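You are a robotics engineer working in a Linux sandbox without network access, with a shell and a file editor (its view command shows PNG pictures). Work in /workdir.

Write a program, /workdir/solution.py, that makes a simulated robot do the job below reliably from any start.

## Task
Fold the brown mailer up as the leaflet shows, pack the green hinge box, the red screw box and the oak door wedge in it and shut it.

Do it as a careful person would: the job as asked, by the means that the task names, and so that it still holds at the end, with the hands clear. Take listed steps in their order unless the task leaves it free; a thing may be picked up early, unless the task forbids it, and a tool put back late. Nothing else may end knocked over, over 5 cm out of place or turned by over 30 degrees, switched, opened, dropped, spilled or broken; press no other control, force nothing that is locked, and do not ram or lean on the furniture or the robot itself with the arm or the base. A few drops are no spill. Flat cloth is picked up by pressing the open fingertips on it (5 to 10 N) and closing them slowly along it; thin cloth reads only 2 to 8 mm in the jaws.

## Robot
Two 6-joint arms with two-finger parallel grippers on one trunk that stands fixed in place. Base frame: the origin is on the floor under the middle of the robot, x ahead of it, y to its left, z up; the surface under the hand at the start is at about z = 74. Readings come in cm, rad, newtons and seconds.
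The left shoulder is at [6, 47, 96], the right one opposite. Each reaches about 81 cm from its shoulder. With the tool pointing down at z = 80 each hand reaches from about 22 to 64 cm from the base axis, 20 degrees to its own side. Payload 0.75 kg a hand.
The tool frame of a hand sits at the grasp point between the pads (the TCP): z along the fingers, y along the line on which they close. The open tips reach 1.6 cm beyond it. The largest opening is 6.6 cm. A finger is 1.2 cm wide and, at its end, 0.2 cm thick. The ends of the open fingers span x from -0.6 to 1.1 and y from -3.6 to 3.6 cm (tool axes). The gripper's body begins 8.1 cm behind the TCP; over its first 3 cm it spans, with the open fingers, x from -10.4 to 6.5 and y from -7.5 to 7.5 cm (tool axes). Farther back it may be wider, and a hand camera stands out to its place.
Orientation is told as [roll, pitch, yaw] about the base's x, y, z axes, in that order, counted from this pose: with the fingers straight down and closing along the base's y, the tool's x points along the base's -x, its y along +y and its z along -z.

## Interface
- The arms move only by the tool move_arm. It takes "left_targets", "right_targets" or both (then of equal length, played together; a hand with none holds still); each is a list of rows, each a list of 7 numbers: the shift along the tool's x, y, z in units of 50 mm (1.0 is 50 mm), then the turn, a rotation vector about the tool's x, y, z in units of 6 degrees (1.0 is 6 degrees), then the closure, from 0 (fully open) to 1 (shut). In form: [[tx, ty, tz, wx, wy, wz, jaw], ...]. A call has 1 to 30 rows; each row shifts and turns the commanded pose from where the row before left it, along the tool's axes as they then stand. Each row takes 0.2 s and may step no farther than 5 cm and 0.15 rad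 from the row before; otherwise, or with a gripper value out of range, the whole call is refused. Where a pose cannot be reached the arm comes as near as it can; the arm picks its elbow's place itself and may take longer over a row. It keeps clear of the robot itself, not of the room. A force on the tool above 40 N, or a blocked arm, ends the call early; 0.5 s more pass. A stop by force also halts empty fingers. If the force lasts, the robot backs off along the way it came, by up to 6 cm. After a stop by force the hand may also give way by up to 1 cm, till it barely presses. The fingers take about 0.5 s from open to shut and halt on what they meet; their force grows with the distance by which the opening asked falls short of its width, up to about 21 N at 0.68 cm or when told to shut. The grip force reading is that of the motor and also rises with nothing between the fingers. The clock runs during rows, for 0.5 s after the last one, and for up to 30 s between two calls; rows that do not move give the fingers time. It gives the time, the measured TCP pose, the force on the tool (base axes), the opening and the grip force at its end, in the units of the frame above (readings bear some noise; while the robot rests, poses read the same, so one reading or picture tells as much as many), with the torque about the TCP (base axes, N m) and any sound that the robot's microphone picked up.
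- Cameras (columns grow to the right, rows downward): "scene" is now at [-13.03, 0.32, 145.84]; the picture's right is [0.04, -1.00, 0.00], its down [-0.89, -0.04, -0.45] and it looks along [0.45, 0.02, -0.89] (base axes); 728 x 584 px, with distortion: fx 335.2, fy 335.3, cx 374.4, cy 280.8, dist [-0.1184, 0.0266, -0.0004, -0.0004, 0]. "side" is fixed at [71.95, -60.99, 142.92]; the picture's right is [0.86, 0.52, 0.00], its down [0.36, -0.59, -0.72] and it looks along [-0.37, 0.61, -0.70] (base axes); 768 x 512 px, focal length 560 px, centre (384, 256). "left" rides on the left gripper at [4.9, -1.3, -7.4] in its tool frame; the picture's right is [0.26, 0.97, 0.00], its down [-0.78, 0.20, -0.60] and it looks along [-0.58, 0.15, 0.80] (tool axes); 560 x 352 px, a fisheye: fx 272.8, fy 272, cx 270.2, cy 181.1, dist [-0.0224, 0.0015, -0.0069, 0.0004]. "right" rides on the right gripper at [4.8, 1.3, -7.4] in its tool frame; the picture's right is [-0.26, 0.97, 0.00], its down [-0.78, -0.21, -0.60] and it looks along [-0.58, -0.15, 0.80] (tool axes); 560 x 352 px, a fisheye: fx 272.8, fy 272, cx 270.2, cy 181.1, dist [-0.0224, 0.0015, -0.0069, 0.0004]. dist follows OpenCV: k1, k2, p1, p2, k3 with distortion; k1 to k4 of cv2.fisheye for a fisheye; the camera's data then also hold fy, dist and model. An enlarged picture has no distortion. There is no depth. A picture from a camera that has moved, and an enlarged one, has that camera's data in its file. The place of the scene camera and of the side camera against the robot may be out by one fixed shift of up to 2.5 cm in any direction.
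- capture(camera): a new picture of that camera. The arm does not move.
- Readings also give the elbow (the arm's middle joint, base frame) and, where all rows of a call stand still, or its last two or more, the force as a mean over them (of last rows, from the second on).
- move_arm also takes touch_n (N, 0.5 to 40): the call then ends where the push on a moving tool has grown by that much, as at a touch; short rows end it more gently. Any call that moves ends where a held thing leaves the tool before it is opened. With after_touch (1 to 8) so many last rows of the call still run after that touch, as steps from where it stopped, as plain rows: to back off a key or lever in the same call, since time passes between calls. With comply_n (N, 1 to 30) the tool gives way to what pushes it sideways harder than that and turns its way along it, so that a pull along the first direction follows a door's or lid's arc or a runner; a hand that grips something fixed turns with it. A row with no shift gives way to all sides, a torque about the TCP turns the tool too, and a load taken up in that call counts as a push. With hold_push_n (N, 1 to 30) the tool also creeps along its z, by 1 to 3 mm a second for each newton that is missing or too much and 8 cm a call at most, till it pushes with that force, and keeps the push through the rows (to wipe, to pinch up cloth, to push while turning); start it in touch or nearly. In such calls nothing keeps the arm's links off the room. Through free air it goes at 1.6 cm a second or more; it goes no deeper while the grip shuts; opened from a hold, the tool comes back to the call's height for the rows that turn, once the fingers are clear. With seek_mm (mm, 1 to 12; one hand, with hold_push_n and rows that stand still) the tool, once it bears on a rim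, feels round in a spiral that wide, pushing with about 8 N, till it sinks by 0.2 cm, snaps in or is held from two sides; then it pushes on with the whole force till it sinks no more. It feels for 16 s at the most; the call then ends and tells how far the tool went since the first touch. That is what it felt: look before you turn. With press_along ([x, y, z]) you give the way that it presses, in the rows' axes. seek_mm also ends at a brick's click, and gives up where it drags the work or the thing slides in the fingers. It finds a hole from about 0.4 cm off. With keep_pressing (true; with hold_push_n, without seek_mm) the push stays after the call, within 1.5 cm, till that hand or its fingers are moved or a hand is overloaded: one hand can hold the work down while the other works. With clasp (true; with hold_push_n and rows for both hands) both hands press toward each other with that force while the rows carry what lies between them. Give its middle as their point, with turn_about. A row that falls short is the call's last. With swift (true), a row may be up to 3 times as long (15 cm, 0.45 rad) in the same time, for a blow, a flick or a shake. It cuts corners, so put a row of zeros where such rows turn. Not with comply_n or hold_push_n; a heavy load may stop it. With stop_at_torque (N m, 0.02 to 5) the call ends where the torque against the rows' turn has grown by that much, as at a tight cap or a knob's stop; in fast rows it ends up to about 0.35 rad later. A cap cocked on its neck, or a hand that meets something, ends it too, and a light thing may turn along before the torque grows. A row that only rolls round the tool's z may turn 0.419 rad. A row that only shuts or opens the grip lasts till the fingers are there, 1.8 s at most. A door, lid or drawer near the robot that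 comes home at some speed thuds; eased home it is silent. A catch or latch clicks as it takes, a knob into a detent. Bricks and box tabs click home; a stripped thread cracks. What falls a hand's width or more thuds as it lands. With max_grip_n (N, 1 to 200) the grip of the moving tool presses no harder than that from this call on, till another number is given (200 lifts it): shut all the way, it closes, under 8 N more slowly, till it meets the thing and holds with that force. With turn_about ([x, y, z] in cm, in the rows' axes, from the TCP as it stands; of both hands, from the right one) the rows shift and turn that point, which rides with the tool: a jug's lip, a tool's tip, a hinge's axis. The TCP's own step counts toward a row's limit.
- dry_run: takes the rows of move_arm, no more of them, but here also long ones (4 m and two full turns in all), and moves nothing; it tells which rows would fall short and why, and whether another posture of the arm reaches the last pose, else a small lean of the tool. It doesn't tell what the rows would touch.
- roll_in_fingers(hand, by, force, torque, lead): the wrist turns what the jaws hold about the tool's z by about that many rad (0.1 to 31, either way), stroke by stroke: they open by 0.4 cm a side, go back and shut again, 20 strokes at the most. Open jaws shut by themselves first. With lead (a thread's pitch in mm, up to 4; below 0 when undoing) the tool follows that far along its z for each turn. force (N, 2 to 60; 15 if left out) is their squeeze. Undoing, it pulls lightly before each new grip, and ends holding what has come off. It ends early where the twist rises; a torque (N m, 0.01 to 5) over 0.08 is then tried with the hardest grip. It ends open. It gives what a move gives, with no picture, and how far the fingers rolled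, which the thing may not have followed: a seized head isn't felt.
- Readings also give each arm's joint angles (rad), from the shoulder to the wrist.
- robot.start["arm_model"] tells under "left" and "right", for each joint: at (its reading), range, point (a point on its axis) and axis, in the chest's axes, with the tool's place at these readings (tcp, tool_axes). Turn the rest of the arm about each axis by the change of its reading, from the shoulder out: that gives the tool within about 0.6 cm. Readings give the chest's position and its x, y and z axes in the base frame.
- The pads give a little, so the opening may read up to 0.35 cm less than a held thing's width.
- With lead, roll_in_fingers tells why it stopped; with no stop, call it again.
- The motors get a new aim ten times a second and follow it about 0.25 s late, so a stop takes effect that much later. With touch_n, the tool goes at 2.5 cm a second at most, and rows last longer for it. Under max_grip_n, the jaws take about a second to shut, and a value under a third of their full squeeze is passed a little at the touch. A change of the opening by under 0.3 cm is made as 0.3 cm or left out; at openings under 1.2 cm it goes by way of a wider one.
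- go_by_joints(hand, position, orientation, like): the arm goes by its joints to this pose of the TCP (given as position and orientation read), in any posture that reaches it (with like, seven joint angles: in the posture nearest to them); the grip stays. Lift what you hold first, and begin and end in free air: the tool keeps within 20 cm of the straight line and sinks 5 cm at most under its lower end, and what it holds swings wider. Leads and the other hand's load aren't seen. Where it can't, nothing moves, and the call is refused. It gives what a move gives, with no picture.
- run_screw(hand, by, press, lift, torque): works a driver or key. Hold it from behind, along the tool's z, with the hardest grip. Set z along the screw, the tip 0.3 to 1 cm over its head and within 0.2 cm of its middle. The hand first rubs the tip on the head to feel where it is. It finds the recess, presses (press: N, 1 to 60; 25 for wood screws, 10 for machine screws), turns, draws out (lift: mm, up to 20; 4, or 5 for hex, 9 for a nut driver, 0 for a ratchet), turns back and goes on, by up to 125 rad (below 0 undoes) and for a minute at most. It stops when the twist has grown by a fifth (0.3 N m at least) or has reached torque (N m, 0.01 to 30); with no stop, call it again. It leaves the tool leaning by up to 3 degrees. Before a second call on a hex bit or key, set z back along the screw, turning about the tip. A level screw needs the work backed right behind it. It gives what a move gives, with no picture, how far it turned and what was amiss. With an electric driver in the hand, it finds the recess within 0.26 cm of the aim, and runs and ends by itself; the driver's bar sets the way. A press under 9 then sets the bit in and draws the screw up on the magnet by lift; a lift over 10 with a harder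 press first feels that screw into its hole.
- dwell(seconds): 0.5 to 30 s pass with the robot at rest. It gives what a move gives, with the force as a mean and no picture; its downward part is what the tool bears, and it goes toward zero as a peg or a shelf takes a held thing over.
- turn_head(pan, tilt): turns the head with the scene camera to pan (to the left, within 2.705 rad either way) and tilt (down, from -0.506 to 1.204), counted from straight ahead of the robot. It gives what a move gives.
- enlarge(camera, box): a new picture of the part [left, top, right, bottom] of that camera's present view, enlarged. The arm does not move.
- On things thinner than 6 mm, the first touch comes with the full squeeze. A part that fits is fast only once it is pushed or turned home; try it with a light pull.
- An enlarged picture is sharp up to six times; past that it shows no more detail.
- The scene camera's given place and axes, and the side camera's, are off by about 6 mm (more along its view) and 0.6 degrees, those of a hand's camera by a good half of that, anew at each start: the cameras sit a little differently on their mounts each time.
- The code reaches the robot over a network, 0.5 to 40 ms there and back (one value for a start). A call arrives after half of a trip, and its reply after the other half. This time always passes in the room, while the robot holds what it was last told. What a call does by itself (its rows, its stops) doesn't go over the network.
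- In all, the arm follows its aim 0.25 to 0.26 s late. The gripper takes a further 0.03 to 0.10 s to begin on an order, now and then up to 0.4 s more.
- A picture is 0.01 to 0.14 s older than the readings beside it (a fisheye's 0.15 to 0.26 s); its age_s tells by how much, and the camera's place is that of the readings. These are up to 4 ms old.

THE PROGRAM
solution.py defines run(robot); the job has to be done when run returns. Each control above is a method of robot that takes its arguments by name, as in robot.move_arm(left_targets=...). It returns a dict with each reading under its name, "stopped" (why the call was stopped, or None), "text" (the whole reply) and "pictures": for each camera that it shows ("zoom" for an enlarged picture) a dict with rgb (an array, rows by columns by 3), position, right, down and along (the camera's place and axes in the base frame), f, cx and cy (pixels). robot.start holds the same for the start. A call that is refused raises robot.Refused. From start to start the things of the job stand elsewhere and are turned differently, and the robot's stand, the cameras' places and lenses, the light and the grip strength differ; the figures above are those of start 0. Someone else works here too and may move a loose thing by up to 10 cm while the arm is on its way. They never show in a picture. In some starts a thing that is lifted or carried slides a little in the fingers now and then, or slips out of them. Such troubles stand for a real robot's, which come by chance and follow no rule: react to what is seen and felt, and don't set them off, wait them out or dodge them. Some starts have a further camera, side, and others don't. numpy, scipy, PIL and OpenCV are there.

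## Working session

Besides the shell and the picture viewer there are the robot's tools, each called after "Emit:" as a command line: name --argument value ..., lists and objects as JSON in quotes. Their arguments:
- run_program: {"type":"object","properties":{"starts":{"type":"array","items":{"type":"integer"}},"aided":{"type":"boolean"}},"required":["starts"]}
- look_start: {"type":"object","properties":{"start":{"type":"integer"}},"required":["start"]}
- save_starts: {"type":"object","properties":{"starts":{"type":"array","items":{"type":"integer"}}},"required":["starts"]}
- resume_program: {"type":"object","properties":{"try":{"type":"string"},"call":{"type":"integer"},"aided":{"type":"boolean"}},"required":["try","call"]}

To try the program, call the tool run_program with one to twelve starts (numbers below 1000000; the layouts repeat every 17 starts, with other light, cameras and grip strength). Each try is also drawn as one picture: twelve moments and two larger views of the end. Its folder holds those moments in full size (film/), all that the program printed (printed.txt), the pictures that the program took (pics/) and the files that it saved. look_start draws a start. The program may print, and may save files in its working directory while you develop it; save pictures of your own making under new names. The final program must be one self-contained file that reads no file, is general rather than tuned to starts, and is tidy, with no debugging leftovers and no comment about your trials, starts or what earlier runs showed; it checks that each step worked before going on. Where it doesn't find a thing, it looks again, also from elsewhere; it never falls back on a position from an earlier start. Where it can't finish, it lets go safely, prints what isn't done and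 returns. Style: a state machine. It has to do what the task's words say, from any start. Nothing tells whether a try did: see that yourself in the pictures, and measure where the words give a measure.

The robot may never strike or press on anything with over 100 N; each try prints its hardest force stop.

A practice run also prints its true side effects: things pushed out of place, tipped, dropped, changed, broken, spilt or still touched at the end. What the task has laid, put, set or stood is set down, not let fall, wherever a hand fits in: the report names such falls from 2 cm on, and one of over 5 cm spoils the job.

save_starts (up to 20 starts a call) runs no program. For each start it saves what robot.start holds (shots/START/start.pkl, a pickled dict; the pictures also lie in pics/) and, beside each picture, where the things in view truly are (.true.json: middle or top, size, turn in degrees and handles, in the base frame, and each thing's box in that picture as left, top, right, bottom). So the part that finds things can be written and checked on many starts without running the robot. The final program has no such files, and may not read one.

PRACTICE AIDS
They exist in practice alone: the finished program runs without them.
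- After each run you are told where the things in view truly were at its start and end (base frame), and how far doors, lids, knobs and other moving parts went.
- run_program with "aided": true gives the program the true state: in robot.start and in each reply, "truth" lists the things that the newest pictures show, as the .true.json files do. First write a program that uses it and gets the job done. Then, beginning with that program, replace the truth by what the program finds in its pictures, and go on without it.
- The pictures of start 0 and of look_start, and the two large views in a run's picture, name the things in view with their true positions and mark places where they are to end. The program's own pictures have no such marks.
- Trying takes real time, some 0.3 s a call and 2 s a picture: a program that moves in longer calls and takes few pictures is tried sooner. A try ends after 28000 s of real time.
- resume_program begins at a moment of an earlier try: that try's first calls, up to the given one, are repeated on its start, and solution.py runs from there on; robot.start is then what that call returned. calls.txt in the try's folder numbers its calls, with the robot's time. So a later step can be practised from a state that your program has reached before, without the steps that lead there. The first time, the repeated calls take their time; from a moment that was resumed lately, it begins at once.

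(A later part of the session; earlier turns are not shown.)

```bash
cd /workdir; cat src/p3_room.py src/p4_eyes.py src/p5_calibrate.py
```

```text
# --------------------------------------------------------------------------
# Keeping clear
# --------------------------------------------------------------------------

DECK_X, DECK_Z = 17.5, 83.0   # front edge and top of the robot's own deck
LEAFLET_LEAN = 30
MARGIN = 1.8


def block(xs, ys, zs):
    """Points all through a box, no more than about 2.5 cm apart."""
    grids = np.meshgrid(*(np.linspace(a, b, int((b - a) / 2.6) + 2) for a, b in (xs, ys, zs)))
    return np.stack(grids, -1).reshape(-1, 3)


def finger_points():
    back = np.linspace(0, 8.6, 6)
    spans = np.interp(back, [0, 6.8, 8.6], [-0.5, -2.7, -2]), np.interp(back, [0, 5.1, 6.6, 8.6], [0.6, 1.6, 2.8, 1.8])
    faces = np.interp(back, [0, 8.1], [0, 0.65]), np.interp(back, [0, 5, 7.1], [0.15, 2.3, 2.55])
    return np.vstack([np.c_[x, y, TIP - back] for x in spans for y in faces])


FINGER = finger_points()
GRIPPER = {hand: np.vstack([block((-1.8, 1.8), (-7.5, 7.5), (-9.8, -7)),
                            block((3.8, 6.1), (1.3 * s - 1.2, 1.3 * s + 1.2), (-8.7, -6.7)),
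                            block((-10.4, -6), (-2.1, 2.1), (-13.7, -9.2)),
                            block((-6, -3.5), (-1.2, 1.2), (-13, -10.5)),
                            block((-2.5, 3.5), (-3, 3), (-22, -11))]) for hand, s in SIGN.items()}
FOREARM = block((-1.2, 1.2), (-1.2, 1.2), (-1.2, 1.2)) * 2


def arm_points(arm, q, gap):
    """Points on the fingers, the gripper and the forearm."""
    p, R, _, joints = arm.chain(q)
    finger = FINGER + [0, gap / 2, 0]
    tool = np.vstack([finger, finger * [1, -1, 1], GRIPPER[arm.name]]) @ R.T + p
    return np.vstack([tool, *(FOREARM + spot for spot in np.linspace(joints[2], joints[4], 8))]) + arm.shift


def deck_distance(points):
    ahead, above = points[:, 0] - DECK_X, points[:, 2] - DECK_Z
    return np.where((ahead > 0) & (above > 0), np.hypot(ahead, above), np.maximum(ahead, above)).min()


def panel_distance(points, outline):
    """The least distance of points from a panel, both as in the flat blank."""
    low, high = outline.min(0) - 3, outline.max(0) + 3
    points = points[((points > low) & (points < high)).all(1)]
    polygon = outline[:, :2].astype(np.float32)
    return min((np.hypot(min(0, cv2.pointPolygonTest(polygon, (x, y), True)), z - CARD / 2)
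                for x, y, z in points.tolist()), default=3)


class Room:
    """What the arms have to keep clear of, and ways round it."""

    def __init__(self, body):
        self.body = body
        self.mailer = None
        self.leaflet_x = 60.0
        self.floor = TABLE_Z + 1.0

    def clearance(self, points, panels, other):
        gaps = [deck_distance(points),
                points[:, 2].min() - self.floor,
                ((self.leaflet_x - points[:, 0]) * cos(LEAFLET_LEAN) + (points[:, 2] - TABLE_Z) * sin(LEAFLET_LEAN)).min(),
                other.query(points, distance_upper_bound=6)[0].min() - 1]
        gaps += [panel_distance((points - shift) @ turn, outline) for turn, shift, outline in panels]
        return np.minimum(gaps, MARGIN)

    def route(self, hand, goal, other_posture):
        """Postures that lead a hand to a way point through free air, or None."""
        arm, other = self.body.arms[hand], self.body.arms[OTHER[hand]]
        other = cKDTree(arm_points(other, other_posture, other.gap))
        panels = [(turn, shift, PANELS[name].outline) for name, (turn, shift) in self.mailer.frames().items()
                  if turn[2, 2] < 0.99 or abs(shift[2] - TABLE_Z) > 0.5] if self.mailer else []
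        gap = max(arm.gap, goal.gap)

        def room_at(q):
            return self.clearance(arm_points(arm, q, gap), panels, other)

        nodes = [arm.q, arm.posture(goal), arm.posture(parked(hand))]
        if nodes[1] is None:
            raise Trouble(f"the {hand} arm has no posture for the next step")
        outward = vec(0, -SIGN[hand], 0)
        for q in nodes[:2]:
            p, R = arm.pose(q)
            for shift in (-7 * R[:, 2], vec(0, 0, 7), vec(0, 0, 7) + 8 * outward, vec(0, 0, 4) + 16 * outward,
                          vec(-4, 0, 14), vec(-4, 0, 14) + 14 * outward):
                nodes.append(arm.solve(Way(p + shift, R, gap, NO_PUSH), q))
        nodes = [q for q in nodes if q is not None]
        rooms = [room_at(q) for q in nodes]
        tips = [arm.pose(q)[0] for q in nodes]

        def length(i, j):
            return np.linalg.norm(tips[i] - tips[j]) + 14 * np.abs(nodes[i] - nodes[j]).max()

        def free(i, j):
            least = np.minimum(rooms[i] if i < 2 else MARGIN, rooms[j] if j < 2 else MARGIN)
            least = least - np.clip(least / 4, 0.02, 0.3)
            return all((room_at(q) >= least).all()
                       for q in np.linspace(nodes[j], nodes[i], int(length(i, j) / 2) + 2)[:-1])

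        queue, reached = [(0, [0])], set()
        while queue:
            cost, path = heapq.heappop(queue)
            if path[-1] in reached or len(path) > 1 and not free(*path[-2:]):
                continue
            if path[-1] == 1:
                return [nodes[k] for k in path[1:]]
            reached.add(path[-1])
            for k in set(range(len(nodes))) - reached:
                heapq.heappush(queue, (cost + length(path[-1], k) + 3, path + [k]))
        return None

    def travel(self, goals):
        """Bring hands to way points through free air: together where that is safe, else in turn."""
        arms = self.body.arms
        for order in (list(goals), list(goals)[::-1]):
            postures, routes = {hand: arms[hand].q for hand in HANDS}, {}
            for hand in order:
                routes[hand] = self.route(hand, goals[hand], postures[OTHER[hand]])
                if routes[hand] is None:
                    break
                postures[hand] = routes[hand][-1]
            else:
                paths = {hand: arms[hand].swing(routes[hand], goals[hand].gap) for hand in order}
                for turn in [order] if self.apart(paths) else [[hand] for hand in order]:
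                    self.body.play({hand: paths[hand] for hand in turn})
                return
        raise Trouble(f"no free way for the {' and '.join(goals)} hand")

    def apart(self, paths):
        """Whether two paths can be played at the same time."""
        for k in range(max(map(len, paths.values())) if len(paths) > 1 else 0):
            left, right = (arm_points(self.body.arms[hand], *paths[hand][min(k, len(paths[hand]) - 1)][:2])
                           for hand in HANDS)
            if cKDTree(left).query(right)[0].min() < 3:
                return False
        return True


def parked(hand, tcp=(33, 36, 93)):
    return Way(tcp * vec(1, -SIGN[hand], 1), aim(0, 90), FULL_GAP, NO_PUSH)
# --------------------------------------------------------------------------
# Pictures
# --------------------------------------------------------------------------

class Camera:
    """A camera's place, its axes (as columns: right, down, along) and its lens."""

    def __init__(self, picture, place=None, axes=None):
        self.picture = picture
        self.place = np.array(picture["position"], float) if place is None else place
        self.axes = np.array([picture[key] for key in ("right", "down", "along")], float).T if axes is None else axes

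    def moved(self, change):
        """The same camera, shifted (cm) and turned (a rotation vector in degrees)."""
        return Camera(self.picture, self.place + change[:3], rot(np.radians(change[3:6])) @ self.axes)

    def project(self, points):
        lens = self.picture
        x, y, z = ((np.reshape(points, (-1, 3)) - self.place) @ self.axes).T
        if lens.get("model") == "fisheye":
            radius = np.hypot(x, y) + 1e-9
            angle = np.minimum(np.arctan2(radius, z), 1.5)
            scale = angle * np.polyval([*lens["dist"][::-1], 1], angle ** 2) / radius
            x, y = x * scale, y * scale
        else:
            k1, k2, p1, p2, k3 = lens.get("dist", np.zeros(5))
            x, y = x / np.maximum(z, 1), y / np.maximum(z, 1)
            square = np.minimum(x * x + y * y, 4)
            scale = np.polyval([k3, k2, k1, 1], square)
            x, y = (x * scale + 2 * p1 * x * y + p2 * (square + 2 * x * x),
                    y * scale + 2 * p2 * x * y + p1 * (square + 2 * y * y))
        return np.c_[lens["f"] * x + lens["cx"], lens.get("fy", lens["f"]) * y + lens["cy"]]


def sample(image, pixels):
    """Values of a picture at pixels between its own; zero outside it."""
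    return map_coordinates(image, [pixels[..., 1], pixels[..., 0]], order=1, output=np.float32)


def touching(mask, seeds):
    """The connected parts of a mask that hold a seed."""
    labels = cv2.connectedComponents(mask.astype(np.uint8))[1]
    return np.isin(labels, labels[mask & seeds])


class Colours:
    """Which pixels of a picture show card, bare table, or the green or red of a box."""

    def __init__(self, rgb):
        smooth = cv2.GaussianBlur(rgb.astype(np.float32), (0, 0), 0.8)
        logs = np.log(smooth + 6)
        light, warmth, redness = logs.mean(2), logs[..., 0] - logs[..., 2], logs[..., 0] - logs[..., 1]
        top = np.percentile(light, 95)
        plain = (light > top - 0.3) & (warmth < np.median(warmth[light >= top]) + 0.15)
        light, warmth, redness = light - top, warmth - np.median(warmth[plain]), redness - np.median(redness[plain])
        self.light, self.warmth, self.blue = light, warmth, smooth[..., 2]
        self.red = touching((redness > 0.12) & (redness > 0.72 * warmth) & (light > -2.2), redness > 0.42)
        self.green = touching((redness < -0.06) & (light > np.interp(redness, [-0.3, -0.06], [-2.2, -0.9])), redness < -0.22)
        self.card = (warmth > 0.19) & (redness > 0.03) & (light > -2.2) & ~self.red
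        self.table = (warmth < 0.19) & (warmth > np.minimum(-0.25 - 0.25 * light, -0.05)) & (np.abs(redness) < 0.12) & (light > -0.85)


# --------------------------------------------------------------------------
# Matching the mailer's model to a picture
# --------------------------------------------------------------------------

def rim(outline, step, corners):
    """Points round an outline and its direction at each."""
    points, directions = [], []
    for a, b in zip(outline, np.roll(outline, -1, 0)):
        length = np.linalg.norm(b - a)
        count = int(length / step) + corners
        parts = (np.arange(count) + (0 if corners else 0.5)) / max(count, 1)
        points += [a + (b - a) * part for part in parts]
        directions += [(b - a) / length] * count
    return np.array(points), np.array(directions)


class Marks:
    """Points fixed to the panels of the blank."""

    def __init__(self, points, panels):
        self.points, self.panels = points, panels

    def placed(self, mailer):
        turns, shifts = map(np.array, zip(*mailer.frames().values()))
        return np.einsum("nij,nj->ni", turns[self.panels], self.points) + shifts[self.panels]


def rim_marks(step, corners):
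    rims = [rim(panel.outline, step, corners) for panel in PANELS.values()]
    panels = np.concatenate([np.full(len(points), k) for k, (points, _) in enumerate(rims)])
    return Marks(np.vstack([points for points, _ in rims]), panels), np.vstack([way for _, way in rims])


CORNERS, _ = rim_marks(3.0, True)
EDGE_POINTS, EDGE_WAYS = rim_marks(0.45, False)
FACES = vec(0, 0, -CARD / 2), vec(0, 0, CARD / 2)


def silhouette(camera, mailer, shape, shrink=1, layers=(0,)):
    """The pixels that the mailer covers in a picture shrunk by a factor."""
    mask = np.zeros(shape, np.uint8)
    ends = np.flatnonzero(np.diff(CORNERS.panels)) + 1
    for layer in layers:
        pixels = camera.project(Marks(CORNERS.points + layer, CORNERS.panels).placed(mailer))
        for polygon in np.split(np.round(((pixels + 0.5) / shrink - 0.5) * 16).astype(np.int32), ends):
            cv2.fillPoly(mask, [polygon], 1, shift=4)
    return mask


def climb(score, x, steps, halvings=2):
    """Improve x one value at a time, with ever finer steps."""
    best, steps = score(x), np.diag(steps).astype(float)
    for _ in range(halvings + 1):
        for _ in range(12):
            before = best
            for step in (*steps, *-steps):
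                tried = score(x + step)
                if tried > best:
                    best, x = tried, x + step
            if best == before:
                break
        steps /= 2
    return x


class Match:
    """Fits a model to the card in one picture.

    A model is a function from a vector of unknowns to a camera and a mailer.
    """

    def __init__(self, picture, clutter=None, shrink=3):
        colours = Colours(picture["rgb"])
        card = colours.card if clutter is None else colours.card & ~clutter
        self.card, self.table, self.blue = card.astype(np.float32), colours.table.astype(np.float32), colours.blue
        self.shrink = shrink
        self.evidence = cv2.resize(self.card - self.table, None, fx=1 / shrink, fy=1 / shrink, interpolation=cv2.INTER_AREA)

    def overlap(self, camera, mailer):
        """Pixels of card less pixels of table where the mailer should be."""
        return float((self.evidence * silhouette(camera, mailer, self.evidence.shape, self.shrink)).sum())

    def contour(self, camera, mailer):
        """Marks on the border of the mailer's silhouette, their pixels and the outward direction there."""
        mask = silhouette(camera, mailer, self.card.shape, layers=(0, *FACES))
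        mask = cv2.morphologyEx(mask, cv2.MORPH_CLOSE, np.ones((5, 5), np.uint8))
        points, panels = EDGE_POINTS.points, EDGE_POINTS.panels
        low, high, ahead = (camera.project(Marks(points + shift, panels).placed(mailer))
                            for shift in (*FACES, FACES[0] + 0.1 * EDGE_WAYS))
        normal = (ahead - low) @ [[0, 1], [-1, 0]]
        normal /= np.linalg.norm(normal, axis=1, keepdims=True) + 1e-9
        normal = np.vstack([normal, -normal])
        low, high, points, panels = (np.concatenate([part, part]) for part in (low, high, points, panels))
        upper = (((high - low) * normal).sum(1) > 0)[:, None]
        pixels = np.where(upper, high, low)
        inside, near, far = (sample(mask, pixels + reach * normal) for reach in (-2, 2.5, 6))
        keep = (inside > 0.5) & (near < 0.5) & (far < 0.5)
        return Marks((points + np.where(upper, FACES[1], FACES[0]))[keep], panels[keep]), pixels[keep], normal[keep]

    def edges(self, pixels, normal, reach):
        """How far along each normal card gives way to table, and whether it does."""
        offsets = np.arange(-reach - 5, reach + 6)
        lines = pixels[:, None] + normal[:, None] * offsets[:, None]
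        card, table, blue = (sample(image, lines) for image in (self.card, self.table, self.blue))
        count = 2 * reach + 1
        sides = sum(card[:, k:k + count] for k in range(4)) * sum(table[:, k:k + count] for k in range(7, 11)) / 16
        rise = blue[:, 2:] - blue[:, :-2]
        score = (sides > 0.45) * rise[:, 4:4 + count] / (1 + (offsets[5:-5] / reach) ** 2)
        rows, best = np.arange(len(score)), score.argmax(1)
        before, peak, after = (rise[rows, best + k] for k in (3, 4, 5))
        fraction = np.clip(0.5 * (before - after) / np.minimum(before - 2 * peak + after, -1e-6), -1, 1)
        return best - reach + fraction, score[rows, best] > 5

    def refine(self, model, x, guess, spread, reaches=(12, 7, 4, 3)):
        """Bring the model's contour onto the edges; gives the unknowns and their covariance.

        They are taken to lie within about spread of guess.
        """
        for reach in reaches:
            marks, pixels, normal = self.contour(*model(x))
            distance, found = self.edges(pixels, normal, reach)
            marks, normal = Marks(marks.points[found], marks.panels[found]), normal[found]
            edge = pixels[found] + normal * distance[found, None]

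            def misses(trial):
                camera, mailer = model(trial)
                miss = ((camera.project(marks.placed(mailer)) - edge) * normal).sum(1)
                return np.r_[miss / np.sqrt(1 + np.abs(miss) * 4 / reach), (trial - guess) / spread]

            result = least_squares(misses, x, x_scale=spread, max_nfev=8)
            x = result.x
        return x, np.linalg.inv(result.jac.T @ result.jac)

    def agreement(self, camera, mailer):
        """How many marks of the contour lie on an edge, and how many lie in plain card or table."""
        _, pixels, normal = self.contour(camera, mailer)
        distance, found = self.edges(pixels, normal, 3)
        hit = found & (np.abs(distance) < 2.5)
        wrong = (sample(self.card, pixels + 4 * normal) > 0.5) | (sample(self.table, pixels - 4 * normal) > 0.5)
        return int(hit.sum()), int((wrong & ~hit).sum())
# --------------------------------------------------------------------------
# Calibration against the flat blank
# --------------------------------------------------------------------------

# Fingertips and aim, much as the hands stand later at their work.
CALIBRATION_VIEWS = [
    ((0, -15, 13.5), (60, 90, -45)), ((9, -4, 6.5), (270, 70, -135)), ((12.5, 2, 6.5), (210, 50, -135)),
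    ((14, 8.5, 7.5), (150, 35, 135)), ((24.5, -1.5, 7.5), (240, 35, 90)), ((24, -7, 7.5), (210, 35, 90)),
    ((29, -6, 9), (180, 70, 0)), ((1.5, 2, 6.5), (150, 70, -135)), ((11, -10.5, 16), (120, 35, 135)),
    ((4, 10.5, 7.5), (90, 35, 135)), ((5, 11, 6.5), (90, 50, -135)), ((15.5, 0, 6.5), (30, 50, -135))]
# How far off an arm may be: joints (degrees), camera mount (cm, degrees) and base (cm).
ARM_SPREAD = np.r_[[3] * 6, [0.25] * 3, [0.35] * 3, [0.15] * 3]

Shot = namedtuple("Shot", "arm q pose picture")


def place_camera(match, camera, mailer, turns, spread, reaches):
    """The camera moved so that it sees the mailer where the picture shows it, with the move and its covariance."""
    def model(change):
        return camera.moved(change), mailer

    def overlap(change):
        return match.overlap(*model(change))

    change = np.zeros(6)
    if len(turns):
        change = max((vec(0, 0, 0, *turn) for turn in itertools.product(turns, repeat=3)), key=overlap)
        change = climb(overlap, change, (0.6, 0.6, 0.6, 1.5, 1.5, 1.5))
    change, covariance = match.refine(model, change, np.zeros(6), spread, reaches)
    return camera.moved(change), change, covariance


def hand_camera(shot, errors):
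    """Where a hand's camera truly is, given the arm's errors."""
    told, (p, R) = Camera(shot.picture), shot.pose
    place, axes = R.T @ (told.place - p), R.T @ told.axes
    p, R = shot.arm.chain(shot.q + np.radians(errors[:6]))[:2]
    return Camera(shot.picture, p + errors[12:] + R @ (place + errors[6:9]), R @ rot(np.radians(errors[9:12])) @ axes)


def fit_arms(shots, blank):
    """Each arm's errors and the blank's true place, from pictures that the hands took of it."""
    def unpack(x):
        return dict(zip(HANDS, x[3:].reshape(2, -1))), Mailer(*(vec(blank.x, blank.y, blank.yaw) + x[:3]))

    spread = np.r_[2, 2, 1.5, ARM_SPREAD, ARM_SPREAD]
    x, matches = np.zeros(len(spread)), [Match(shot.picture, shrink=4) for shot in shots]
    for turns, doubt, reaches in ((range(-12, 13, 4), (4, 8), (16, 10, 6, 4, 3)), ((), (1, 1.5), (8, 5, 3))):
        (errors, seen), views = unpack(x), []
        for shot, match in zip(shots, matches):
            camera, _, covariance = place_camera(match, hand_camera(shot, errors[shot.arm.name]), seen, turns,
                                                 np.repeat(doubt, 3), reaches)
            hits, wrong = match.agreement(camera, seen)
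            if hits > 40 and wrong < 0.3 * hits:
                weight = np.linalg.inv(2 * covariance + np.diag(np.repeat([0.04, 0.12], 3) ** 2))
                views.append((shot, camera, np.linalg.cholesky(weight).T))

        def misses(trial):
            errors, mailer = unpack(trial)
            back, out = seen.axes @ mailer.axes.T, [trial / spread]
            for shot, camera, weight in views:
                model = hand_camera(shot, errors[shot.arm.name])
                out.append(weight @ np.r_[back @ (model.place - mailer.origin) + seen.origin - camera.place,
                                          np.degrees(unrot(back @ model.axes @ camera.axes.T))])
            return np.concatenate(out)

        x = least_squares(misses, x, x_scale=spread, loss="soft_l1", f_scale=2, max_nfev=12).x
    if min(sum(shot.arm.name == hand for shot, *_ in views) for hand in HANDS) < 6:
        raise Trouble("the hands' cameras did not see enough of the blank")
    return unpack(x)
```

```bash
cd /workdir; cat src/p6_table.py src/p7_sight.py src/p8_bench.py devjob.py
```

```text
# --------------------------------------------------------------------------
# What else is on the table
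# --------------------------------------------------------------------------

# colour: the mask that shows it; size: length, width and the heights of its two ends; slot: its X in the box.
Item = namedtuple("Item", "name colour size slot")
ITEMS = (Item("green hinge box", "green", (8.2, 4.2, 1.8, 1.8), -4.6),
         Item("oak door wedge", "card", (8.6, 3.0, 1.9, 0.2), 5.1),
         Item("red screw box", "red", (5.8, 3.6, 1.8, 1.8), 0.55))


def item_corners(item, place):
    length, width, *heights = item.size
    corners = [(end * length / 2, side * width / 2, z)
               for end, height in zip((-1, 1), heights) for side in (-1, 1) for z in (0, height)]
    return corners @ place.axes.T + place.origin


class TopView:
    """A picture redrawn as if all in it lay flat on the table; rows run along x and columns along y."""

    CORNER, SIZE, SCALE = vec(10, -66), (90, 132), 5

    def __init__(self, camera, mailer):
        self.camera, colours = camera, Colours(camera.picture["rgb"])
        self.x, self.y = np.indices(np.multiply(self.SIZE, self.SCALE)) / self.SCALE + self.CORNER[:, None, None]
        pixels = camera.project(np.stack([self.x, self.y, np.full_like(self.x, TABLE_Z)], -1)).reshape(*self.x.shape, 2)
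        self.table, card, green, red = (sample(mask, pixels) > 0.4
                                        for mask in (colours.table, colours.card, colours.green, colours.red))
        self.mailer = self.grown(sum(self.cover(outline) for outline in mailer.outlines().values()), 0.8)
        card = cv2.morphologyEx((card & ~self.mailer).astype(np.uint8), cv2.MORPH_OPEN, np.ones((5, 5))) > 0
        self.masks = {"green": green, "red": red, "card": card}

    def grown(self, mask, distance):
        return cv2.distanceTransform((mask == 0).astype(np.uint8), cv2.DIST_L2, 3) <= distance * self.SCALE

    def cover(self, points):
        """The part of the view that a convex thing hides."""
        eye = self.camera.place
        flat = eye[:2] + (points - eye)[:, :2] * ((eye[2] - TABLE_Z) / np.maximum(eye[2] - points[:, 2:], 0.5))
        hull = cv2.convexHull(np.round((flat - self.CORNER)[:, ::-1] * self.SCALE * 16).astype(np.int32))
        return cv2.fillConvexPoly(np.zeros(self.x.shape, np.uint8), hull, 1, shift=4) > 0

    def blobs(self, mask):
        """Connected parts of a mask, the largest first."""
        count, labels, stats, _ = cv2.connectedComponentsWithStats(mask.astype(np.uint8))
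        return [labels == k for k in sorted(range(1, count), key=lambda k: -stats[k, cv2.CC_STAT_AREA])[:12]]

    def near_edge(self):
        """The x from which on the table is seen."""
        bare = (self.table | self.mailer).sum(1) < 55 * self.SCALE
        return self.x[bare & (self.x[:, 0] < 35), 0].max(initial=self.CORNER[0])

    def leaflet_foot(self):
        """The x at which the leaflet stands, from the brown drawings low on it."""
        drawings = self.masks["card"] & (self.x > 52) & (np.abs(self.y) < 40)
        return min((self.x[blob].min() for blob in self.blobs(drawings) if blob.sum() > 48 * self.SCALE ** 2),
                   default=80) - 2.5

    def find(self, item, region):
        """Where an item lies within a region of the view, or None. Parts of it may be hidden."""
        mask = self.masks[item.colour] & region
        area = item.size[0] * item.size[1] * self.SCALE ** 2
        best, best_score = None, 0.25 * area
        for blob in self.blobs(self.grown(mask, 0.8))[:5]:
            hull = cv2.convexHull(cv2.findNonZero((blob & mask).astype(np.uint8)))
            solid = cv2.fillConvexPoly(np.zeros(mask.shape, np.uint8), hull, 1) > 0
            if not 0.25 * area < solid.sum() < 3.5 * area:
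                continue
            evidence = np.where(solid, 1, -self.table.astype(np.int8))

            def score(x):
                covered = evidence[self.cover(item_corners(item, Place(*x)))]
                return covered.sum() - 0.1 * len(covered) - np.sum(solid) + np.sum(covered > 0)

            starts = sorted((vec(self.x[solid].mean(), self.y[solid].mean(), yaw) for yaw in range(0, 360, 20)), key=score)
            x = max((climb(score, start, (0.8, 0.8, 8), 3) for start in starts[-3:]), key=score)
            if score(x) > best_score:
                best, best_score = Place(*x), score(x)
        return best
class Sight:
    """The calibrated cameras and what they find."""

    def __init__(self, body):
        self.body = body
        self.head_error = np.zeros(6)
        self.arm_errors = None
        self.whole = None

    def scene(self, mailer=None):
        """The head camera with a new picture: of the whole table, or enlarged round the mailer."""
        if mailer is None:
            self.whole = Camera(self.body.picture("scene")).moved(self.head_error)
            return self.whole
        pixels = self.whole.project(np.vstack(list(mailer.outlines().values())))
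        box = np.clip([pixels.min(0) - 16, pixels.max(0) + 16], 0, self.whole.picture["rgb"].shape[1::-1])
        return Camera(self.body.picture("scene", box.ravel())).moved(self.head_error)

    def shot(self, hand):
        picture, arm = self.body.picture(hand), self.body.arms[hand]
        return Shot(arm, arm.q_read, arm.pose_read, picture)

    def hand(self, hand):
        return hand_camera(self.shot(hand), self.arm_errors[hand])

    def find_blank(self):
        """The flat blank wherever it lies, or None."""
        camera = self.scene()
        match = Match(camera.picture, shrink=2)

        def overlap(x):
            return match.overlap(camera, Mailer(*x))

        grid = sorted(itertools.product(range(22, 60, 5), range(-30, 31, 5), range(-180, 180, 20)), key=overlap)
        x = max((climb(overlap, vec(*x), (2.5, 2.5, 10), 3) for x in grid[-6:]), key=overlap)
        close = self.scene(Mailer(*x))
        match = Match(close.picture)
        x, _ = match.refine(lambda x: (close, Mailer(*x)), x, x, vec(2, 2, 3), (16, 10, 6))
        hits, wrong = match.agreement(close, Mailer(*x))
        return Mailer(*x) if hits > 60 and wrong < hits else None

    def calibrate(self, shots, blank):
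        """Learn the errors of arms and cameras from pictures of the blank; gives its true place."""
        self.arm_errors, blank = fit_arms(shots, blank)
        for hand, arm in self.body.arms.items():
            arm.recalibrate(np.radians(self.arm_errors[hand][:6]), self.arm_errors[hand][12:])
        camera = self.scene(blank)
        _, self.head_error, _ = place_camera(Match(camera.picture), camera, blank, [0], np.repeat([1.5, 0.6], 3),
                                             (16, 10, 6, 4, 3))
        self.scene()
        return blank
# --------------------------------------------------------------------------
# Hands at the mailer
# --------------------------------------------------------------------------

WIDE = 6.5
SQUARE = -90                                                   # the yaw at which the lid lies away from the robot
FLOOR_HOLD = Spot(vec(2, -1.9, CARD), aim(180, 74), 1.4)
EDGE_HOLD = Spot(vec(8.9, 1.5, CARD), aim(180, 43), 2)
WATCH = Spot(vec(25, -2, 17), aim(180, 72), FULL_GAP)


def both(spots):
    return {hand: spots for hand in HANDS}


class Bench:
    """Moves told in the mailer's frame, and the knowledge of where it is."""

    def __init__(self, robot):
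        self.body = Body(robot)
        self.arms, self.room, self.sight = self.body.arms, Room(self.body), Sight(self.body)

    @property
    def mailer(self):
        return self.room.mailer

    def expect(self, folds):
        self.room.mailer = self.mailer.folded(folds)

    def glance(self):
        """Find the mailer's place anew while the hands are at it."""
        self.room.mailer = self.sight.track(self.mailer)

    def inspect(self):
        """Stand back and see how the mailer lies and is folded."""
        self.travel(both(WATCH), Place(np.clip(self.mailer.x, 33, 44), np.clip(self.mailer.y, -8, 8), SQUARE))
        self.body.dwell(0.5)
        for arm in self.arms.values():
            arm.trim()
        self.room.mailer = self.sight.inspect(self.mailer)

    def spot(self, hand, finger=None, measured=False):
        return self.mailer.spot(self.arms[hand], finger, measured)

    def move(self, spots, step=1.0, turn_step=0.1, frame=None, **options):
        """Move hands along straight lines through a list of spots each."""
        frame = frame or self.mailer
        self.body.move({hand: [frame.way(spot, hand) for spot in path] for hand, path in spots.items()},
                       step, turn_step, **options)

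    def travel(self, spots, frame=None):
        self.room.travel({hand: (frame or self.mailer).way(spot, hand) for hand, spot in spots.items()})

    def approach(self, spots, frame=None):
        """Travel to the mailer and make sure that it is still there."""
        before = self.mailer
        self.travel(spots, frame)
        self.glance()
        if not self.mailer.near(before, 1.5, 6):
            raise Trouble("the mailer has been moved")

    def land(self, spots, frame=None):
        """Lower fingertips till they bear on something; gives the spots at the heights reached."""
        frame, landed = frame or self.mailer, {}
        spots = {hand: spot.moved(0, 0, max(-1.05 * spot.axes[2, 0], 0.5 * spot.axes[2, 0])) for hand, spot in spots.items()}
        self.move({hand: [spot.moved(0, 0, 1)] for hand, spot in spots.items()}, 1.5, frame=frame)
        for depth in (0.45, 0.9, 1.35):
            self.move({hand: [spots[hand].moved(0, 0, -depth)] for hand in spots if hand not in landed}, 0.5, frame=frame)
            for hand, spot in spots.items():
                height = frame.spot(self.arms[hand], spot.finger, measured=True).tip[2]
                if hand not in landed and height > spot.tip[2] - depth + 0.35:
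                    landed[hand] = spot.at_height(height)
            if len(landed) == len(spots):
                break
        if any(hand not in landed or abs(landed[hand].tip[2] - spot.tip[2]) > 0.9 for hand, spot in spots.items()):
            raise Trouble("the fingertips did not meet what they should")
        return landed

    def hold(self, hand, spot, force, above, ready, to_land=None):
        """Press the mailer down with one hand, the other standing ready or landing as well."""
        self.approach({hand: spot.moved(0, 0, above), OTHER[hand]: ready})
        landed = self.land({hand: spot} | ({OTHER[hand]: to_land} if to_land else {}))
        self.move({hand: [landed[hand].pushing(0, 0, -force)]})
        self.glance()
        return landed

    def let_go(self, hand, *shift):
        spot = self.spot(hand)
        self.move({hand: [spot, spot.moved(0, 0, 0.8), spot.moved(*shift)]}, 2.0)

    def drag(self, spot, start, goal):
        """Slide the mailer under both hands, which go from one frame to another."""
        self.approach(both(spot.moved(0, 0, 4)), start)
        pressed = {hand: [spot.pushing(0, 0, -7)] for hand, spot in self.land(both(spot), start).items()}
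        self.move(pressed, frame=start)
        turn = wrap(goal.yaw - start.yaw)
        frames = [Place(*(start.origin + (goal.origin - start.origin) * part)[:2], start.yaw + turn * part)
                  for part in np.linspace(0, 1, 2 + int(abs(turn) / 8))]
        paths = {hand: [frame.way(pressed[hand][0], hand) for frame in frames] for hand in HANDS}
        self.body.move({hand: [way._replace(push=way.push + 4 * unit(way.p - last.p)) for last, way in zip(path, path[1:])]
                        for hand, path in paths.items()}, 1.0, 0.05)
        self.move({hand: [pressed[hand][0].pushing(0, 0, 0), spot.moved(0, 0, 4)] for hand in HANDS}, 2.0, frame=goal)
        x, y, _ = goal.origin + about_z(turn) @ (self.mailer.origin - start.origin)
        self.room.mailer = self.mailer.moved_to(Place(x, y, self.mailer.yaw + turn))

    def lift_edge(self, hand, holder, above, hinge, outward, length, axes, top):
        """Crease a panel that lies flat: the outer finger leans on its edge and takes it up by friction.

        The other hand holds the blank against that, and still does so at the end.
        """
        def at(angle, inward=0, upward=0, beyond=-0.3):
            tip = hinge + (length + beyond) * (outward * cos(angle) + UP * sin(angle))
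            return Spot(tip, axes, WIDE, outward, UP * upward - outward * inward)

        other, outside = OTHER[hand], at(0, beyond=0.8)
        landed = self.hold(other, holder, 16, above, outside.moved(0, 0, 3), outside)
        hinge, held = hinge + UP * landed[hand].tip[2], self.spot(other)

        def against(force):
            return held._replace(push=0.4 * force * outward * [-1, 1, 1] - 16 * UP)

        seating = [(5, -2), (6, 0), (6, 0), (6, 0), (4, -4), (4, -5), (7, -3)]
        self.move({hand: [at(0, *push) for push in seating], other: [against(push[0]) for push in seating]}, 0.4)
        angles = np.r_[1.5, 4, np.arange(7, top + 1, 6)]
        forces = 7 / np.maximum(cos(angles), 0.72)
        self.move({hand: [at(angle, force * cos(angle), min(angle / 15, 1.5) - 0.8 * force * sin(angle))
                          for angle, force in zip(angles, forces)]}, 0.7)
        self.body.dwell(4)
        self.move({hand: [at(top - 10, 4), at(top - 20, 2), at(top - 30), at(0, beyond=2).moved(0, 0, 2.5)],
                   other: [against(0)]})
        return landed[hand].tip[2]
"""Runs Job in practice: logs, checkpoints, records pictures; optionally the truth stands in for the mailer's perception."""
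from harness import *
import time,cv2,traceback
def pack_pic(p): p=dict(p); p['rgb']=cv2.imencode('.png',p['rgb'])[1]; return p
def label(state): return ' '.join(getattr(a,'__name__',getattr(a,'name',a if isinstance(a,str) else '')) for a in state)
class Dev:
    def __init__(s,robot,use_truth=True,ck=None,until=None,tweak=None,verbose=False,quiet=False):
        s.quiet=quiet
        s.use_truth=use_truth; s.until=until; s.k=0; s.map=None; s.spy=spy=Spy(robot); s.nrec=0; s.verbose=verbose; s.aided='truth' in robot.start
        s.job=job=Job(spy)
        if ck:
            d=pickle.load(open(f'/workdir/runs/{ck[0]}/ck_{ck[1]:02d}.pkl','rb'))
            assert abs(robot.start['t']-d['t'])<0.3,(robot.start['t'],d['t'],d['n'])
            spy.n=d['n']; spy.truth={**d['truth'],**spy.truth}; s.map=d['map']; s.k=ck[1]; s.job=job=d['job']; job.body.robot=spy
        if tweak: tweak(job)
    def true(s):
        m=s.spy.mailer()
        if s.map is None: return m
        a,b=s.map; t=b.yaw-a.yaw; o=b.origin+about_z(t)@(m.origin-a.origin); return Mailer(o[0],o[1],m.yaw+t,m.folds)
    def record(s,kind,cams,guess,got=None):
        T=s.true() if s.aided else None; s.nrec+=1; a=s.job.arms
        pickle.dump(dict(kind=kind,state=s.state,cams={k:(pack_pic(c.picture),c.place,c.axes) for k,c in cams.items()},guess=guess,true=T,got=got,seen=s.spy.seen,tilt=s.spy.truth.get('brown mailer',{}).get('tilt'),arms={h:(a[h].q_read+a[h].offset,a[h].width) for h in HANDS},items={i.name:s.spy.truth.get(i.name) for i in ITEMS},foot=s.job.room.leaflet_x),open(f'obs_{s.k:02d}_{s.nrec:03d}.pkl','wb'))
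    def patch(s):
        def track(sight,m):
            s.record('track',{'scene':sight.scene(m)},m); return m.moved_to(s.true())
        def inspect(sight,m):
            cams={h:sight.hand(h) for h in HANDS}; seen=set(s.spy.seen); cams['scene']=sight.scene(m); s.record('inspect',cams,m); return s.true()
        if s.use_truth: Sight.track,Sight.inspect=track,inspect
        cal=Sight.calibrate
        def calibrate(sight,shots,blank):
            M=cal(sight,shots,blank)
            if s.aided: s.map=s.spy.mailer(),M; print('  cal',vec(M.x-s.map[0].x,M.y-s.map[0].y,wrap(M.yaw-s.map[0].yaw)),*[e[:6].round(1) for e in sight.arm_errors.values()])
            s.state='calibrate'; s.record('whole',{'scene':sight.whole},M); return M
        Sight.calibrate=calibrate
        find=TopView.find
        def found(view,item,region):
            p=find(view,item,region); t=s.spy.truth.get(item.name)
            if t and s.map and view.camera.picture.get('model')=='fisheye':
                a,b=s.map; o=b.origin+about_z(b.yaw-a.yaw)@(np.array(t['centre'])-a.origin)
                print('  item',item.name,p and vec(p.x-o[0],p.y-o[1],wrap(p.yaw-t['yaw']-b.yaw+a.yaw,180))); s.record('item',{'hand':view.camera},s.job.mailer,p)
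            return p
        TopView.find=found
        move=Bench.move
        def logged(b,spots,*a,**k):
            try: move(b,spots,*a,**k)
            finally:
                if s.aided:
                    T=s.true(); x=' '.join(f"{h[0]}{T.spot(b.arms[h],p[-1].finger,True).tip}<{p[-1].tip} F{(b.arms[h].force@T.axes*[SIGN[h],1,1]).round(0)} w{b.arms[h].width:.2f}" for h,p in spots.items())
                    print('   ',s.spy.n,x,s.spy.ang(),file=s.log,flush=True)
        Bench.move=logged
    def run(s):
        out=sys.stdout
        if s.quiet: sys.stdout=open('log.txt','w')
        s.log=open('moves.txt','w'); s.patch(); step=Job.step; job=s.job
        def logged(job,*state):
            s.state=label(state); robot=job.body.robot; job.body.robot=None; name=state[0].__name__,*state[1:]; job.tries[name]-=1
            pickle.dump(dict(n=s.spy.n,t=s.spy.t,truth=s.spy.truth,map=s.map,job=job),open(f'ck_{s.k:02d}.pkl','wb')); job.body.robot=robot; job.tries[name]+=1
            if s.until and s.until(s.state,s.k): raise StopIteration
            n=s.spy.n; print(f'[{s.k}] {s.state} @{n}',file=s.log,flush=True)
            try: ok=step(job,*state)
            finally: print(f'[{s.k}] @{n} {s.state} t{s.spy.t:.0f}:',s.spy.ang() if s.aided else '',flush=True)
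            s.k+=1; return ok
        Job.step=logged
        try: job.run()
        except StopIteration: pass
        except Exception: traceback.print_exc(file=sys.stdout)
        sys.stdout.flush(); sys.stdout=out; open('out.txt','w').write('done')
```

```bash
cd /workdir; sed -n 1,300p src/p9_job.py
```

```text
# --------------------------------------------------------------------------
# The job
# --------------------------------------------------------------------------

BLANK_MIDDLE = vec(0, 4.8, 0)   # the blank turns within 25 cm of this point
WORK_WIDTH = 36                 # the hands need the table this far to either side
BACK_WALL_PLACE = Place(39.2, 0.5, SQUARE + 2)
LOWER, UPPER = vec(1, 0, -1), vec(-1, 0, 1)
ENDS = {"front": -1, "back": 1}
TABS = 4
LEAST_WIDTH = 0.8               # jaws that shut further than this hold none of the things


def strip_point(wall, roll, along, under=0.15):
    """A point on a side's inner wall, its outer wall being raised and itself rolled by the given angles."""
    ridge = vec(FLOOR_X, 0, CARD / 2) + (RIDGE_X - FLOOR_X) * slope(wall) + (INNER_X - RIDGE_X) * slope(wall + roll / 2)
    return ridge + along * slope(wall + roll) - under * slope(wall + roll + 90)


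def astride(pitch, lean=0):
    """Tool axes with the jaws closing across a side wall."""
    return aim(180, pitch, 90) @ about_y(lean)


SIDE_PINCH = Spot(vec(9.24, 0, 2.6), astride(90, -25), 0.43)


def lid_folds(lid, wing=0, tuck=0):
    return {"back wall": 90, "lid": lid - 90, "left lid wing": wing, "right lid wing": wing, "tuck flap": tuck}


class Job(Bench):
    """The state machine: next_state chooses from what was last seen, and each state does one step."""

    def __init__(self, robot):
        super().__init__(robot)
        self.first_place = self.work_place = None
        self.items, self.packed = {}, []
        self.tries = Counter()

    def next_state(self):
        if self.mailer is None:
            return self.survey,
        if self.sight.arm_errors is None:
            return self.calibrate,
        return self.next_fold() or self.next_to_pack() or self.next_at_lid()

    def next_fold(self):
        mailer, folds = self.mailer, self.mailer.folds
        flat = [hand for hand in HANDS if mailer.roll(hand) + folds[f"{hand} outer wall"] < 8]
        ears = [(hand, end) for hand in HANDS[::-1] for end in ENDS if folds[f"{hand} {end} ear"] < 72]
        if len(flat) == 2:
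            for item, place in self.items.items():
                if abs(place.y) < WORK_WIDTH:
                    return self.set_aside, item
            if folds["back wall"] < 22:
                if not mailer.near(self.first_place, 2.5, 6):
                    return self.place_blank,
                return (self.lift_wing if folds["left lid wing"] < 11 else self.raise_lid),
            place, leeway = ((BACK_WALL_PLACE, (1.2, 4)) if folds["back wall"] < 79 and folds["front wall"] < 12 else
                             (self.work_place, (1.8, 6) if folds["front wall"] < 55 else (3, 12)))
            if not mailer.near(place, *leeway):
                return self.slide_blank, place
        if len(ears) == 4:
            if folds["back wall"] < 79 and folds["front wall"] < 12:
                return self.fold_back_wall,
            if folds["front wall"] < 72:
                return (self.lift_front_wall if folds["front wall"] < 12 else self.fold_front_wall),
        if ears:
            return self.fold_ear, *ears[0]
        for hand in HANDS:
            if hand in flat:
                return self.curl_side, hand
            if folds[f"{hand} outer wall"] < 24:
                return self.raise_side, hand
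        if min(map(mailer.roll, HANDS)) < 168:
            return (self.roll_sides if self.tries["square_walls",] > self.tries["roll_sides",] else self.square_walls),
        for hand in HANDS:
            if self.tries["press_ridge", hand] <= self.tries["pinch_sides",]:
                return self.press_ridge, hand
        return (self.pinch_sides,) if self.body.clicks < TABS and self.tries["pinch_sides",] < 3 else None

    def next_to_pack(self):
        return next(((self.pack, item) for item in ITEMS if item not in self.packed), None)

    def next_at_lid(self):
        folds, lid = self.mailer.folds, self.mailer.lid_angle()
        if min(folds[f"{hand} lid wing"] for hand in HANDS) < 75 or lid < 112:
            return self.fold_wings,
        if folds["tuck flap"] < 30:
            return self.crease_tuck_flap,
        if folds["tuck flap"] < 75:
            return self.tuck_in,
        return (self.press_lid,) if lid < 175 else None

    # Getting ready

    def survey(self):
        """Find the blank, the leaflet, the table's edge and the things to pack."""
        self.stand_aside()
        tries = self.tries["survey",] - 1
        self.body.note(self.body.robot.turn_head(pan=0.2 * (0, 1, -1)[tries % 3], tilt=0.95))
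        blank = self.sight.find_blank()
        if blank is None:
            raise Trouble("the blank is not to be seen")
        view = TopView(self.sight.whole, blank)
        self.room.mailer, self.room.leaflet_x = blank, view.leaflet_foot()
        self.first_place = Place(np.clip(self.room.leaflet_x - 30.5, 31.5, 37), 0, SQUARE)
        self.work_place = Place(max(39.5, view.near_edge() + 14.5), 0.5, SQUARE + 2)

    def stand_aside(self):
        self.room.travel({hand: parked(hand, (28, 46, 97)) for hand in HANDS})

    def calibrate(self):
        """Show the blank to both hands' cameras from many postures."""
        x, y, _ = self.mailer.origin + self.mailer.axes @ BLANK_MIDDLE
        frame, shots = Place(np.clip(x - 5, 34, 42), np.clip(y, -6, 6), SQUARE), []
        self.room.floor = TABLE_Z + 2.5
        for hand in HANDS:
            for tip, angles in CALIBRATION_VIEWS:
                try:
                    self.travel({hand: Spot(vec(*tip), aim(*angles), FULL_GAP)}, frame)
                except Trouble:
                    continue
                self.body.dwell(0.5)
                shots.append(self.sight.shot(hand))
            self.stand_aside()
        self.room.floor = TABLE_Z + 1.0
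        before, self.room.mailer = self.mailer, self.sight.find_blank()
        if self.mailer is None or not self.mailer.near(before, 0.3, 1):
            raise Trouble("the blank has been moved")
        self.room.mailer = self.sight.calibrate(shots, self.mailer)
        self.find_items()

    def place_blank(self):
        """Turn and slide the flat blank till its lid points away from the robot."""
        turn = np.clip(wrap(SQUARE - self.mailer.yaw), -64, 64)
        start, goal = (Place(*(place.origin + place.axes @ BLANK_MIDDLE)[:2], SQUARE + sign * turn / 2)
                       for place, sign in ((self.mailer, -1), (self.first_place, 1)))
        self.drag(Spot(vec(9, 0, CARD), aim(180, 80)), start, goal)

    def slide_blank(self, place):
        self.drag(Spot(vec(11.5, -2.2, CARD), aim(180, 80)), self.mailer, place)

    # Back and front walls

    def lift_wing(self):
        """Bend one wing of the lid up a little, to get a finger under it."""
        self.lift_edge(LEFT, Spot(vec(3, 18.3, CARD), aim(150, 65), 4), 4,
                       vec(WING_X, 18.5, 0), OUTWARD, WING_END - WING_X, astride(76), 55)
        self.let_go(RIGHT, 0, 0, 5)
        self.expect({"left lid wing": 20})

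    def raise_lid(self):
        """Take the lid by that wing and swing it up with the back wall, so that a finger fits behind them."""
        def at(angle, force=0):
            folds = {"back wall": angle, "right lid wing": np.interp(angle, [0, 110], [40, 5])}
            tip, turn = on_panel("right lid wing", folds, 10.9, 15.9)
            return Spot(tip, turn @ aim(180 + angle / 5.6, 0, -90), push=about_x(angle) @ UP * force)

        under = Spot(vec(10.7, 15.9, 0.75), aim(180, 40, -90), 5, OUTWARD)
        self.hold(RIGHT, Spot(vec(-1, -3.3, CARD), aim(90, 66), 4), 12, 5, under.moved(6, 0, 2.5))
        self.move({LEFT: [under.moved(4.3, 0, 0), under.moved(2.3, 0, -0.15), under]}, 0.8)
        self.move({LEFT: [under.moved(0, 0, 0.75).opened(0)]}, 0.15)
        self.pinch(LEFT)
        self.move({LEFT: [at(angle, 1 + angle / 50) for angle in range(5, 111, 5)]}, 1.2, 0.12)
        self.body.dwell(7)
        self.move({LEFT: [at(angle) for angle in range(105, 54, -5)]}, 1.5, 0.14)
        self.body.grip(LEFT, 5)
        self.move({LEFT: [at(55).opened(5).backed(7)]}, 2.0)
        self.let_go(RIGHT, 0, 0, 5)
        self.expect({"back wall": 52, "left lid wing": 17})

    def pinch(self, *hands):
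        self.move({hand: [self.spot(hand).opened(0)] * 3 for hand in hands})
        if not all(0.08 < self.arms[hand].width < 0.7 for hand in hands):
            raise Trouble("the jaws hold no card")

    def fold_back_wall(self):
        """Push the back wall far over from behind, so that it springs back to upright."""
        def at(angle, radius, azimuth, pitch, force=0):
            tip = about_x(angle) @ vec(6, radius, -0.45) + vec(0, FLOOR_Y, CARD / 2)
            return Spot(tip, aim(180 + azimuth, pitch), push=about_x(angle) @ UP * force)

        rows = ramp([(25, 11, 5, 8, 0), (45, 11, 6, 8, 0), (65, 9, 14, 13, 1.5), (90, 6.2, 22, 22, 4),
                     (110, 5.4, 22, 30, 5), (125, 5.4, 22, 33, 7), (150, 5.4, 22, 38, 11)], 5,
                    max(30, self.mailer.folds["back wall"] - 12))
        self.hold(RIGHT, Spot(vec(-1, -4.3, CARD), aim(102, 48), 4), 12, 4.5, at(*rows[0]).moved(11, 0, 0))
        self.move({LEFT: [at(*rows[0])]}, 2.0)
        self.move({LEFT: [at(*row) for row in rows]}, 1.0, 0.12)
        for force in (13, 16, 19):
            self.move({LEFT: [at(158, *rows[-1, 1:4], force)] * 5})
            _, y, z = self.spot(LEFT, measured=True).tip
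            if np.degrees(np.arctan2(z - CARD / 2, y - FLOOR_Y)) > 142:
                break
        self.body.dwell(9)
        behind = at(62, 6, 22, 25)
        self.move({LEFT: [at(*row[:4]) for row in rows[::-1] if row[0] > 95] + [behind, behind.moved(11, 0, 1)]}, 1.5)
        self.let_go(RIGHT, 0, 0, 4.5)
        self.expect({"back wall": 84, "lid": -22, "left back ear": -14, "right back ear": -16})

    def lift_front_wall(self):
        self.lift_edge(LEFT, EDGE_HOLD, 1.9,
                       vec(-4, -FLOOR_Y, 0), FRONT, 6.4, aim(90, 78, -90), 67)
        self.let_go(RIGHT, 2, 0, 1.5)
        self.expect({"front wall": 30})

    def fold_front_wall(self):
        """Push the front wall far over with the outer finger."""
        def at(angle, out, height, gap, force):
            return Spot(vec(-2, -FLOOR_Y - out, height), about_y(18) @ aim(90, 78, -90), gap, FRONT,
                        about_x(-angle) @ UP * force)

        rows = ramp([(5, 7.2, 1, WIDE, 0), (25, 5.3, 1, WIDE, 0), (45, 3.8, 2.7, WIDE, 2), (73, 1.25, 4.2, WIDE, 3.5),
                     (90, 0.1, 4.7, 3, 4), (110, -1.5, 4.5, 2.5, 5), (125, -2.6, 4, 2.5, 7), (146, -3.9, 2.85, 2.5, 9.5)], 5,
                    np.clip(self.mailer.folds["front wall"] - 28, 5, 45))
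        first = at(*rows[0, :4], 0)
        self.hold(RIGHT, EDGE_HOLD, 16, 1.9, first.moved(0, 0, 4.5))
        self.move({LEFT: [first] + [at(*row) for row in rows],
                   RIGHT: [self.spot(RIGHT).pushing(0, -1, -16)]}, 0.8)
        self.body.dwell(8)
        self.move({LEFT: [at(*row[:3], 3.5, 0) for row in rows[::-1] if row[0] > 72] + [at(70, 2.2, 9, 3.5, 0)]}, 1.5)
        self.let_go(RIGHT, 2, 0, 1.5)
        self.expect({"front wall": 88, "left front ear": -18, "right front ear": -18})

    # Ears and sides

    def fold_ear(self, hand, end):
        """Sweep an ear inward with one finger and pinch it against its wall with the other."""
        s, wall = ENDS[end], self.mailer.folds[f"{end} wall"]
        ear = min(0, self.mailer.folds[f"{hand} {end} ear"])
        axes, inner = aim(180, 33) if s > 0 else aim(184, 38), vec(0, -s, 0)

        def at(angle, wall, outer, force):
            along, across = vec(0, s * cos(wall), sin(wall)), vec(0, -s * sin(wall), cos(wall))
            radial, ahead = (cos(a) * OUTWARD + sin(a) * across for a in (angle, angle + 90))
            x, y, _ = vec(EAR_X, s * FLOOR_Y, 0) + 1.5 * along + 3.3 * radial - 0.25 * ahead
            return Spot(vec(x, y, 1.6), axes, np.clip(outer - s * y, 0, WIDE), inner, force * ahead * [1, 1, 0])

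        behind = Spot(vec(12.4, s * (8.2 + 3.5 * cos(wall) - 5.3 * sin(ear)), 1.6), axes, 0.9, inner)
        self.hold(OTHER[hand], FLOOR_HOLD, 12, 8.5, behind.moved(4.4, 0, 0.4))
        self.move({hand: [behind]}, 2.0)
        rows = ramp([(ear, wall, 9.3, 0), (45, wall, 9.3, 1), (100, wall, 9.2, 2), (125, wall + 4, 7.4, 1.5),
                     (150, 88, 5.85, 0)], 10)
        self.move({hand: [at(*row) for row in rows]}, 0.8)
        self.body.dwell(8)
        self.move({hand: [Spot(vec(x, s * 5.85, 1.6), axes, gap, -inner)
                          for x, gap in ((6.5, 2.6), (7.2, 3.3), (9, 3.5), (12, 3.5), (16.5, 3.5))]}, 0.8)
        self.let_go(OTHER[hand], 0, 0, 8.5)
        self.expect({f"{hand} {end} ear": 88})

    def curl_side(self, hand):
        """Bend the end of a side up a little, to get a finger under it."""
        self.lift_edge(hand, FLOOR_HOLD, 8.5, vec(INNER_X, -0.7, 0), OUTWARD, STRIP_X - INNER_X, astride(74), 49)
        self.let_go(OTHER[hand], 0, 0, 8.5)
        self.expect({f"{hand} inner wall": 10, f"{hand} wall top": 5})

    def raise_side(self, hand):
        """Lift a side from below, so that its outer wall stays well off the table."""
        under = Spot(vec(21.9, 0, 0), astride(48), WIDE, LOWER)
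        landed = self.hold(OTHER[hand], FLOOR_HOLD, 16, 8.5, under.moved(2.5, 0, 2.5), under.moved(2.2, 0, 0))
        under = under.at_height(landed[hand].tip[2] + 0.25)
        self.move({hand: [under.moved(1.5, 0, 0), under]})
        rows = ramp([(0, 18, 4.8, 0, 48, WIDE), (5, 35, 4, 1, 48, WIDE), (15, 45, 3.3, 1.5, 48, WIDE),
                     (35, 50, 3, 2, 48, WIDE), (70, 55, 3, 2.5, 35, 4.5)], 5)
        path = [Spot(strip_point(wall, roll, along, 0.2), astride(pitch), gap, LOWER, force * slope(wall + roll + 90))
                for wall, roll, along, force, pitch, gap in rows]
        self.move({hand: path}, 0.8)
        self.body.dwell(6)
        self.move({hand: path[:3:-2] + [under.moved(0.3, 0, 4), under.moved(4.3, 0, 5)]}, 1.2)
        self.let_go(OTHER[hand], 0, 0, 8.5)
        self.expect({f"{hand} outer wall": 36, f"{hand} inner wall": 12, f"{hand} wall top": 3})

    def square_walls(self):
        """Push both long walls upright again, or their ears stand too high for the inner walls to roll over."""
        def back(angle, force=0):
            tip, _ = on_panel("lid", {"back wall": angle, "lid": self.mailer.folds["lid"]}, 5.5, LID_Y + 3, 0.45)
            return Spot(tip, aim(202, 25), push=FRONT * force)

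        def front(angle, force=0):
            tip, _ = on_panel("front wall", {"front wall": angle}, 6, -FLOOR_Y - 5.2, 0.3)
            return Spot(tip, aim(125, 42), push=-FRONT * force)

        behind = back(self.mailer.folds["back wall"] - 12)
        self.hold(RIGHT, Spot(vec(0, -1, CARD), aim(-90, 100), 4), 14, 8.5, behind.moved(11, 0, 2))
        self.move({LEFT: [behind, back(90, 1), back(100, 2.5)]})
        self.body.dwell(4)
        self.move({LEFT: [back(90), back(68), back(68).moved(11, 1, 2)]})
        self.expect({"back wall": 88, "lid": max(-9, self.mailer.folds["lid"])})
        self.travel({LEFT: front(60).backed(1.5)})
        self.move({LEFT: [front(85, 1), front(99, 3)]})
        self.body.dwell(4)
        self.move({LEFT: [front(85), front(60).backed(1.5)]})
        self.let_go(RIGHT, 0, 0, 8.5)
        self.expect({"front wall": 89})

    def roll_sides(self):
        """Raise both outer walls and roll the inner walls over the ears, down to their slots."""
        def at(_, wall, roll, along, pitch, lean, play, inward, downward):
            tip = strip_point(wall, roll, along)
```

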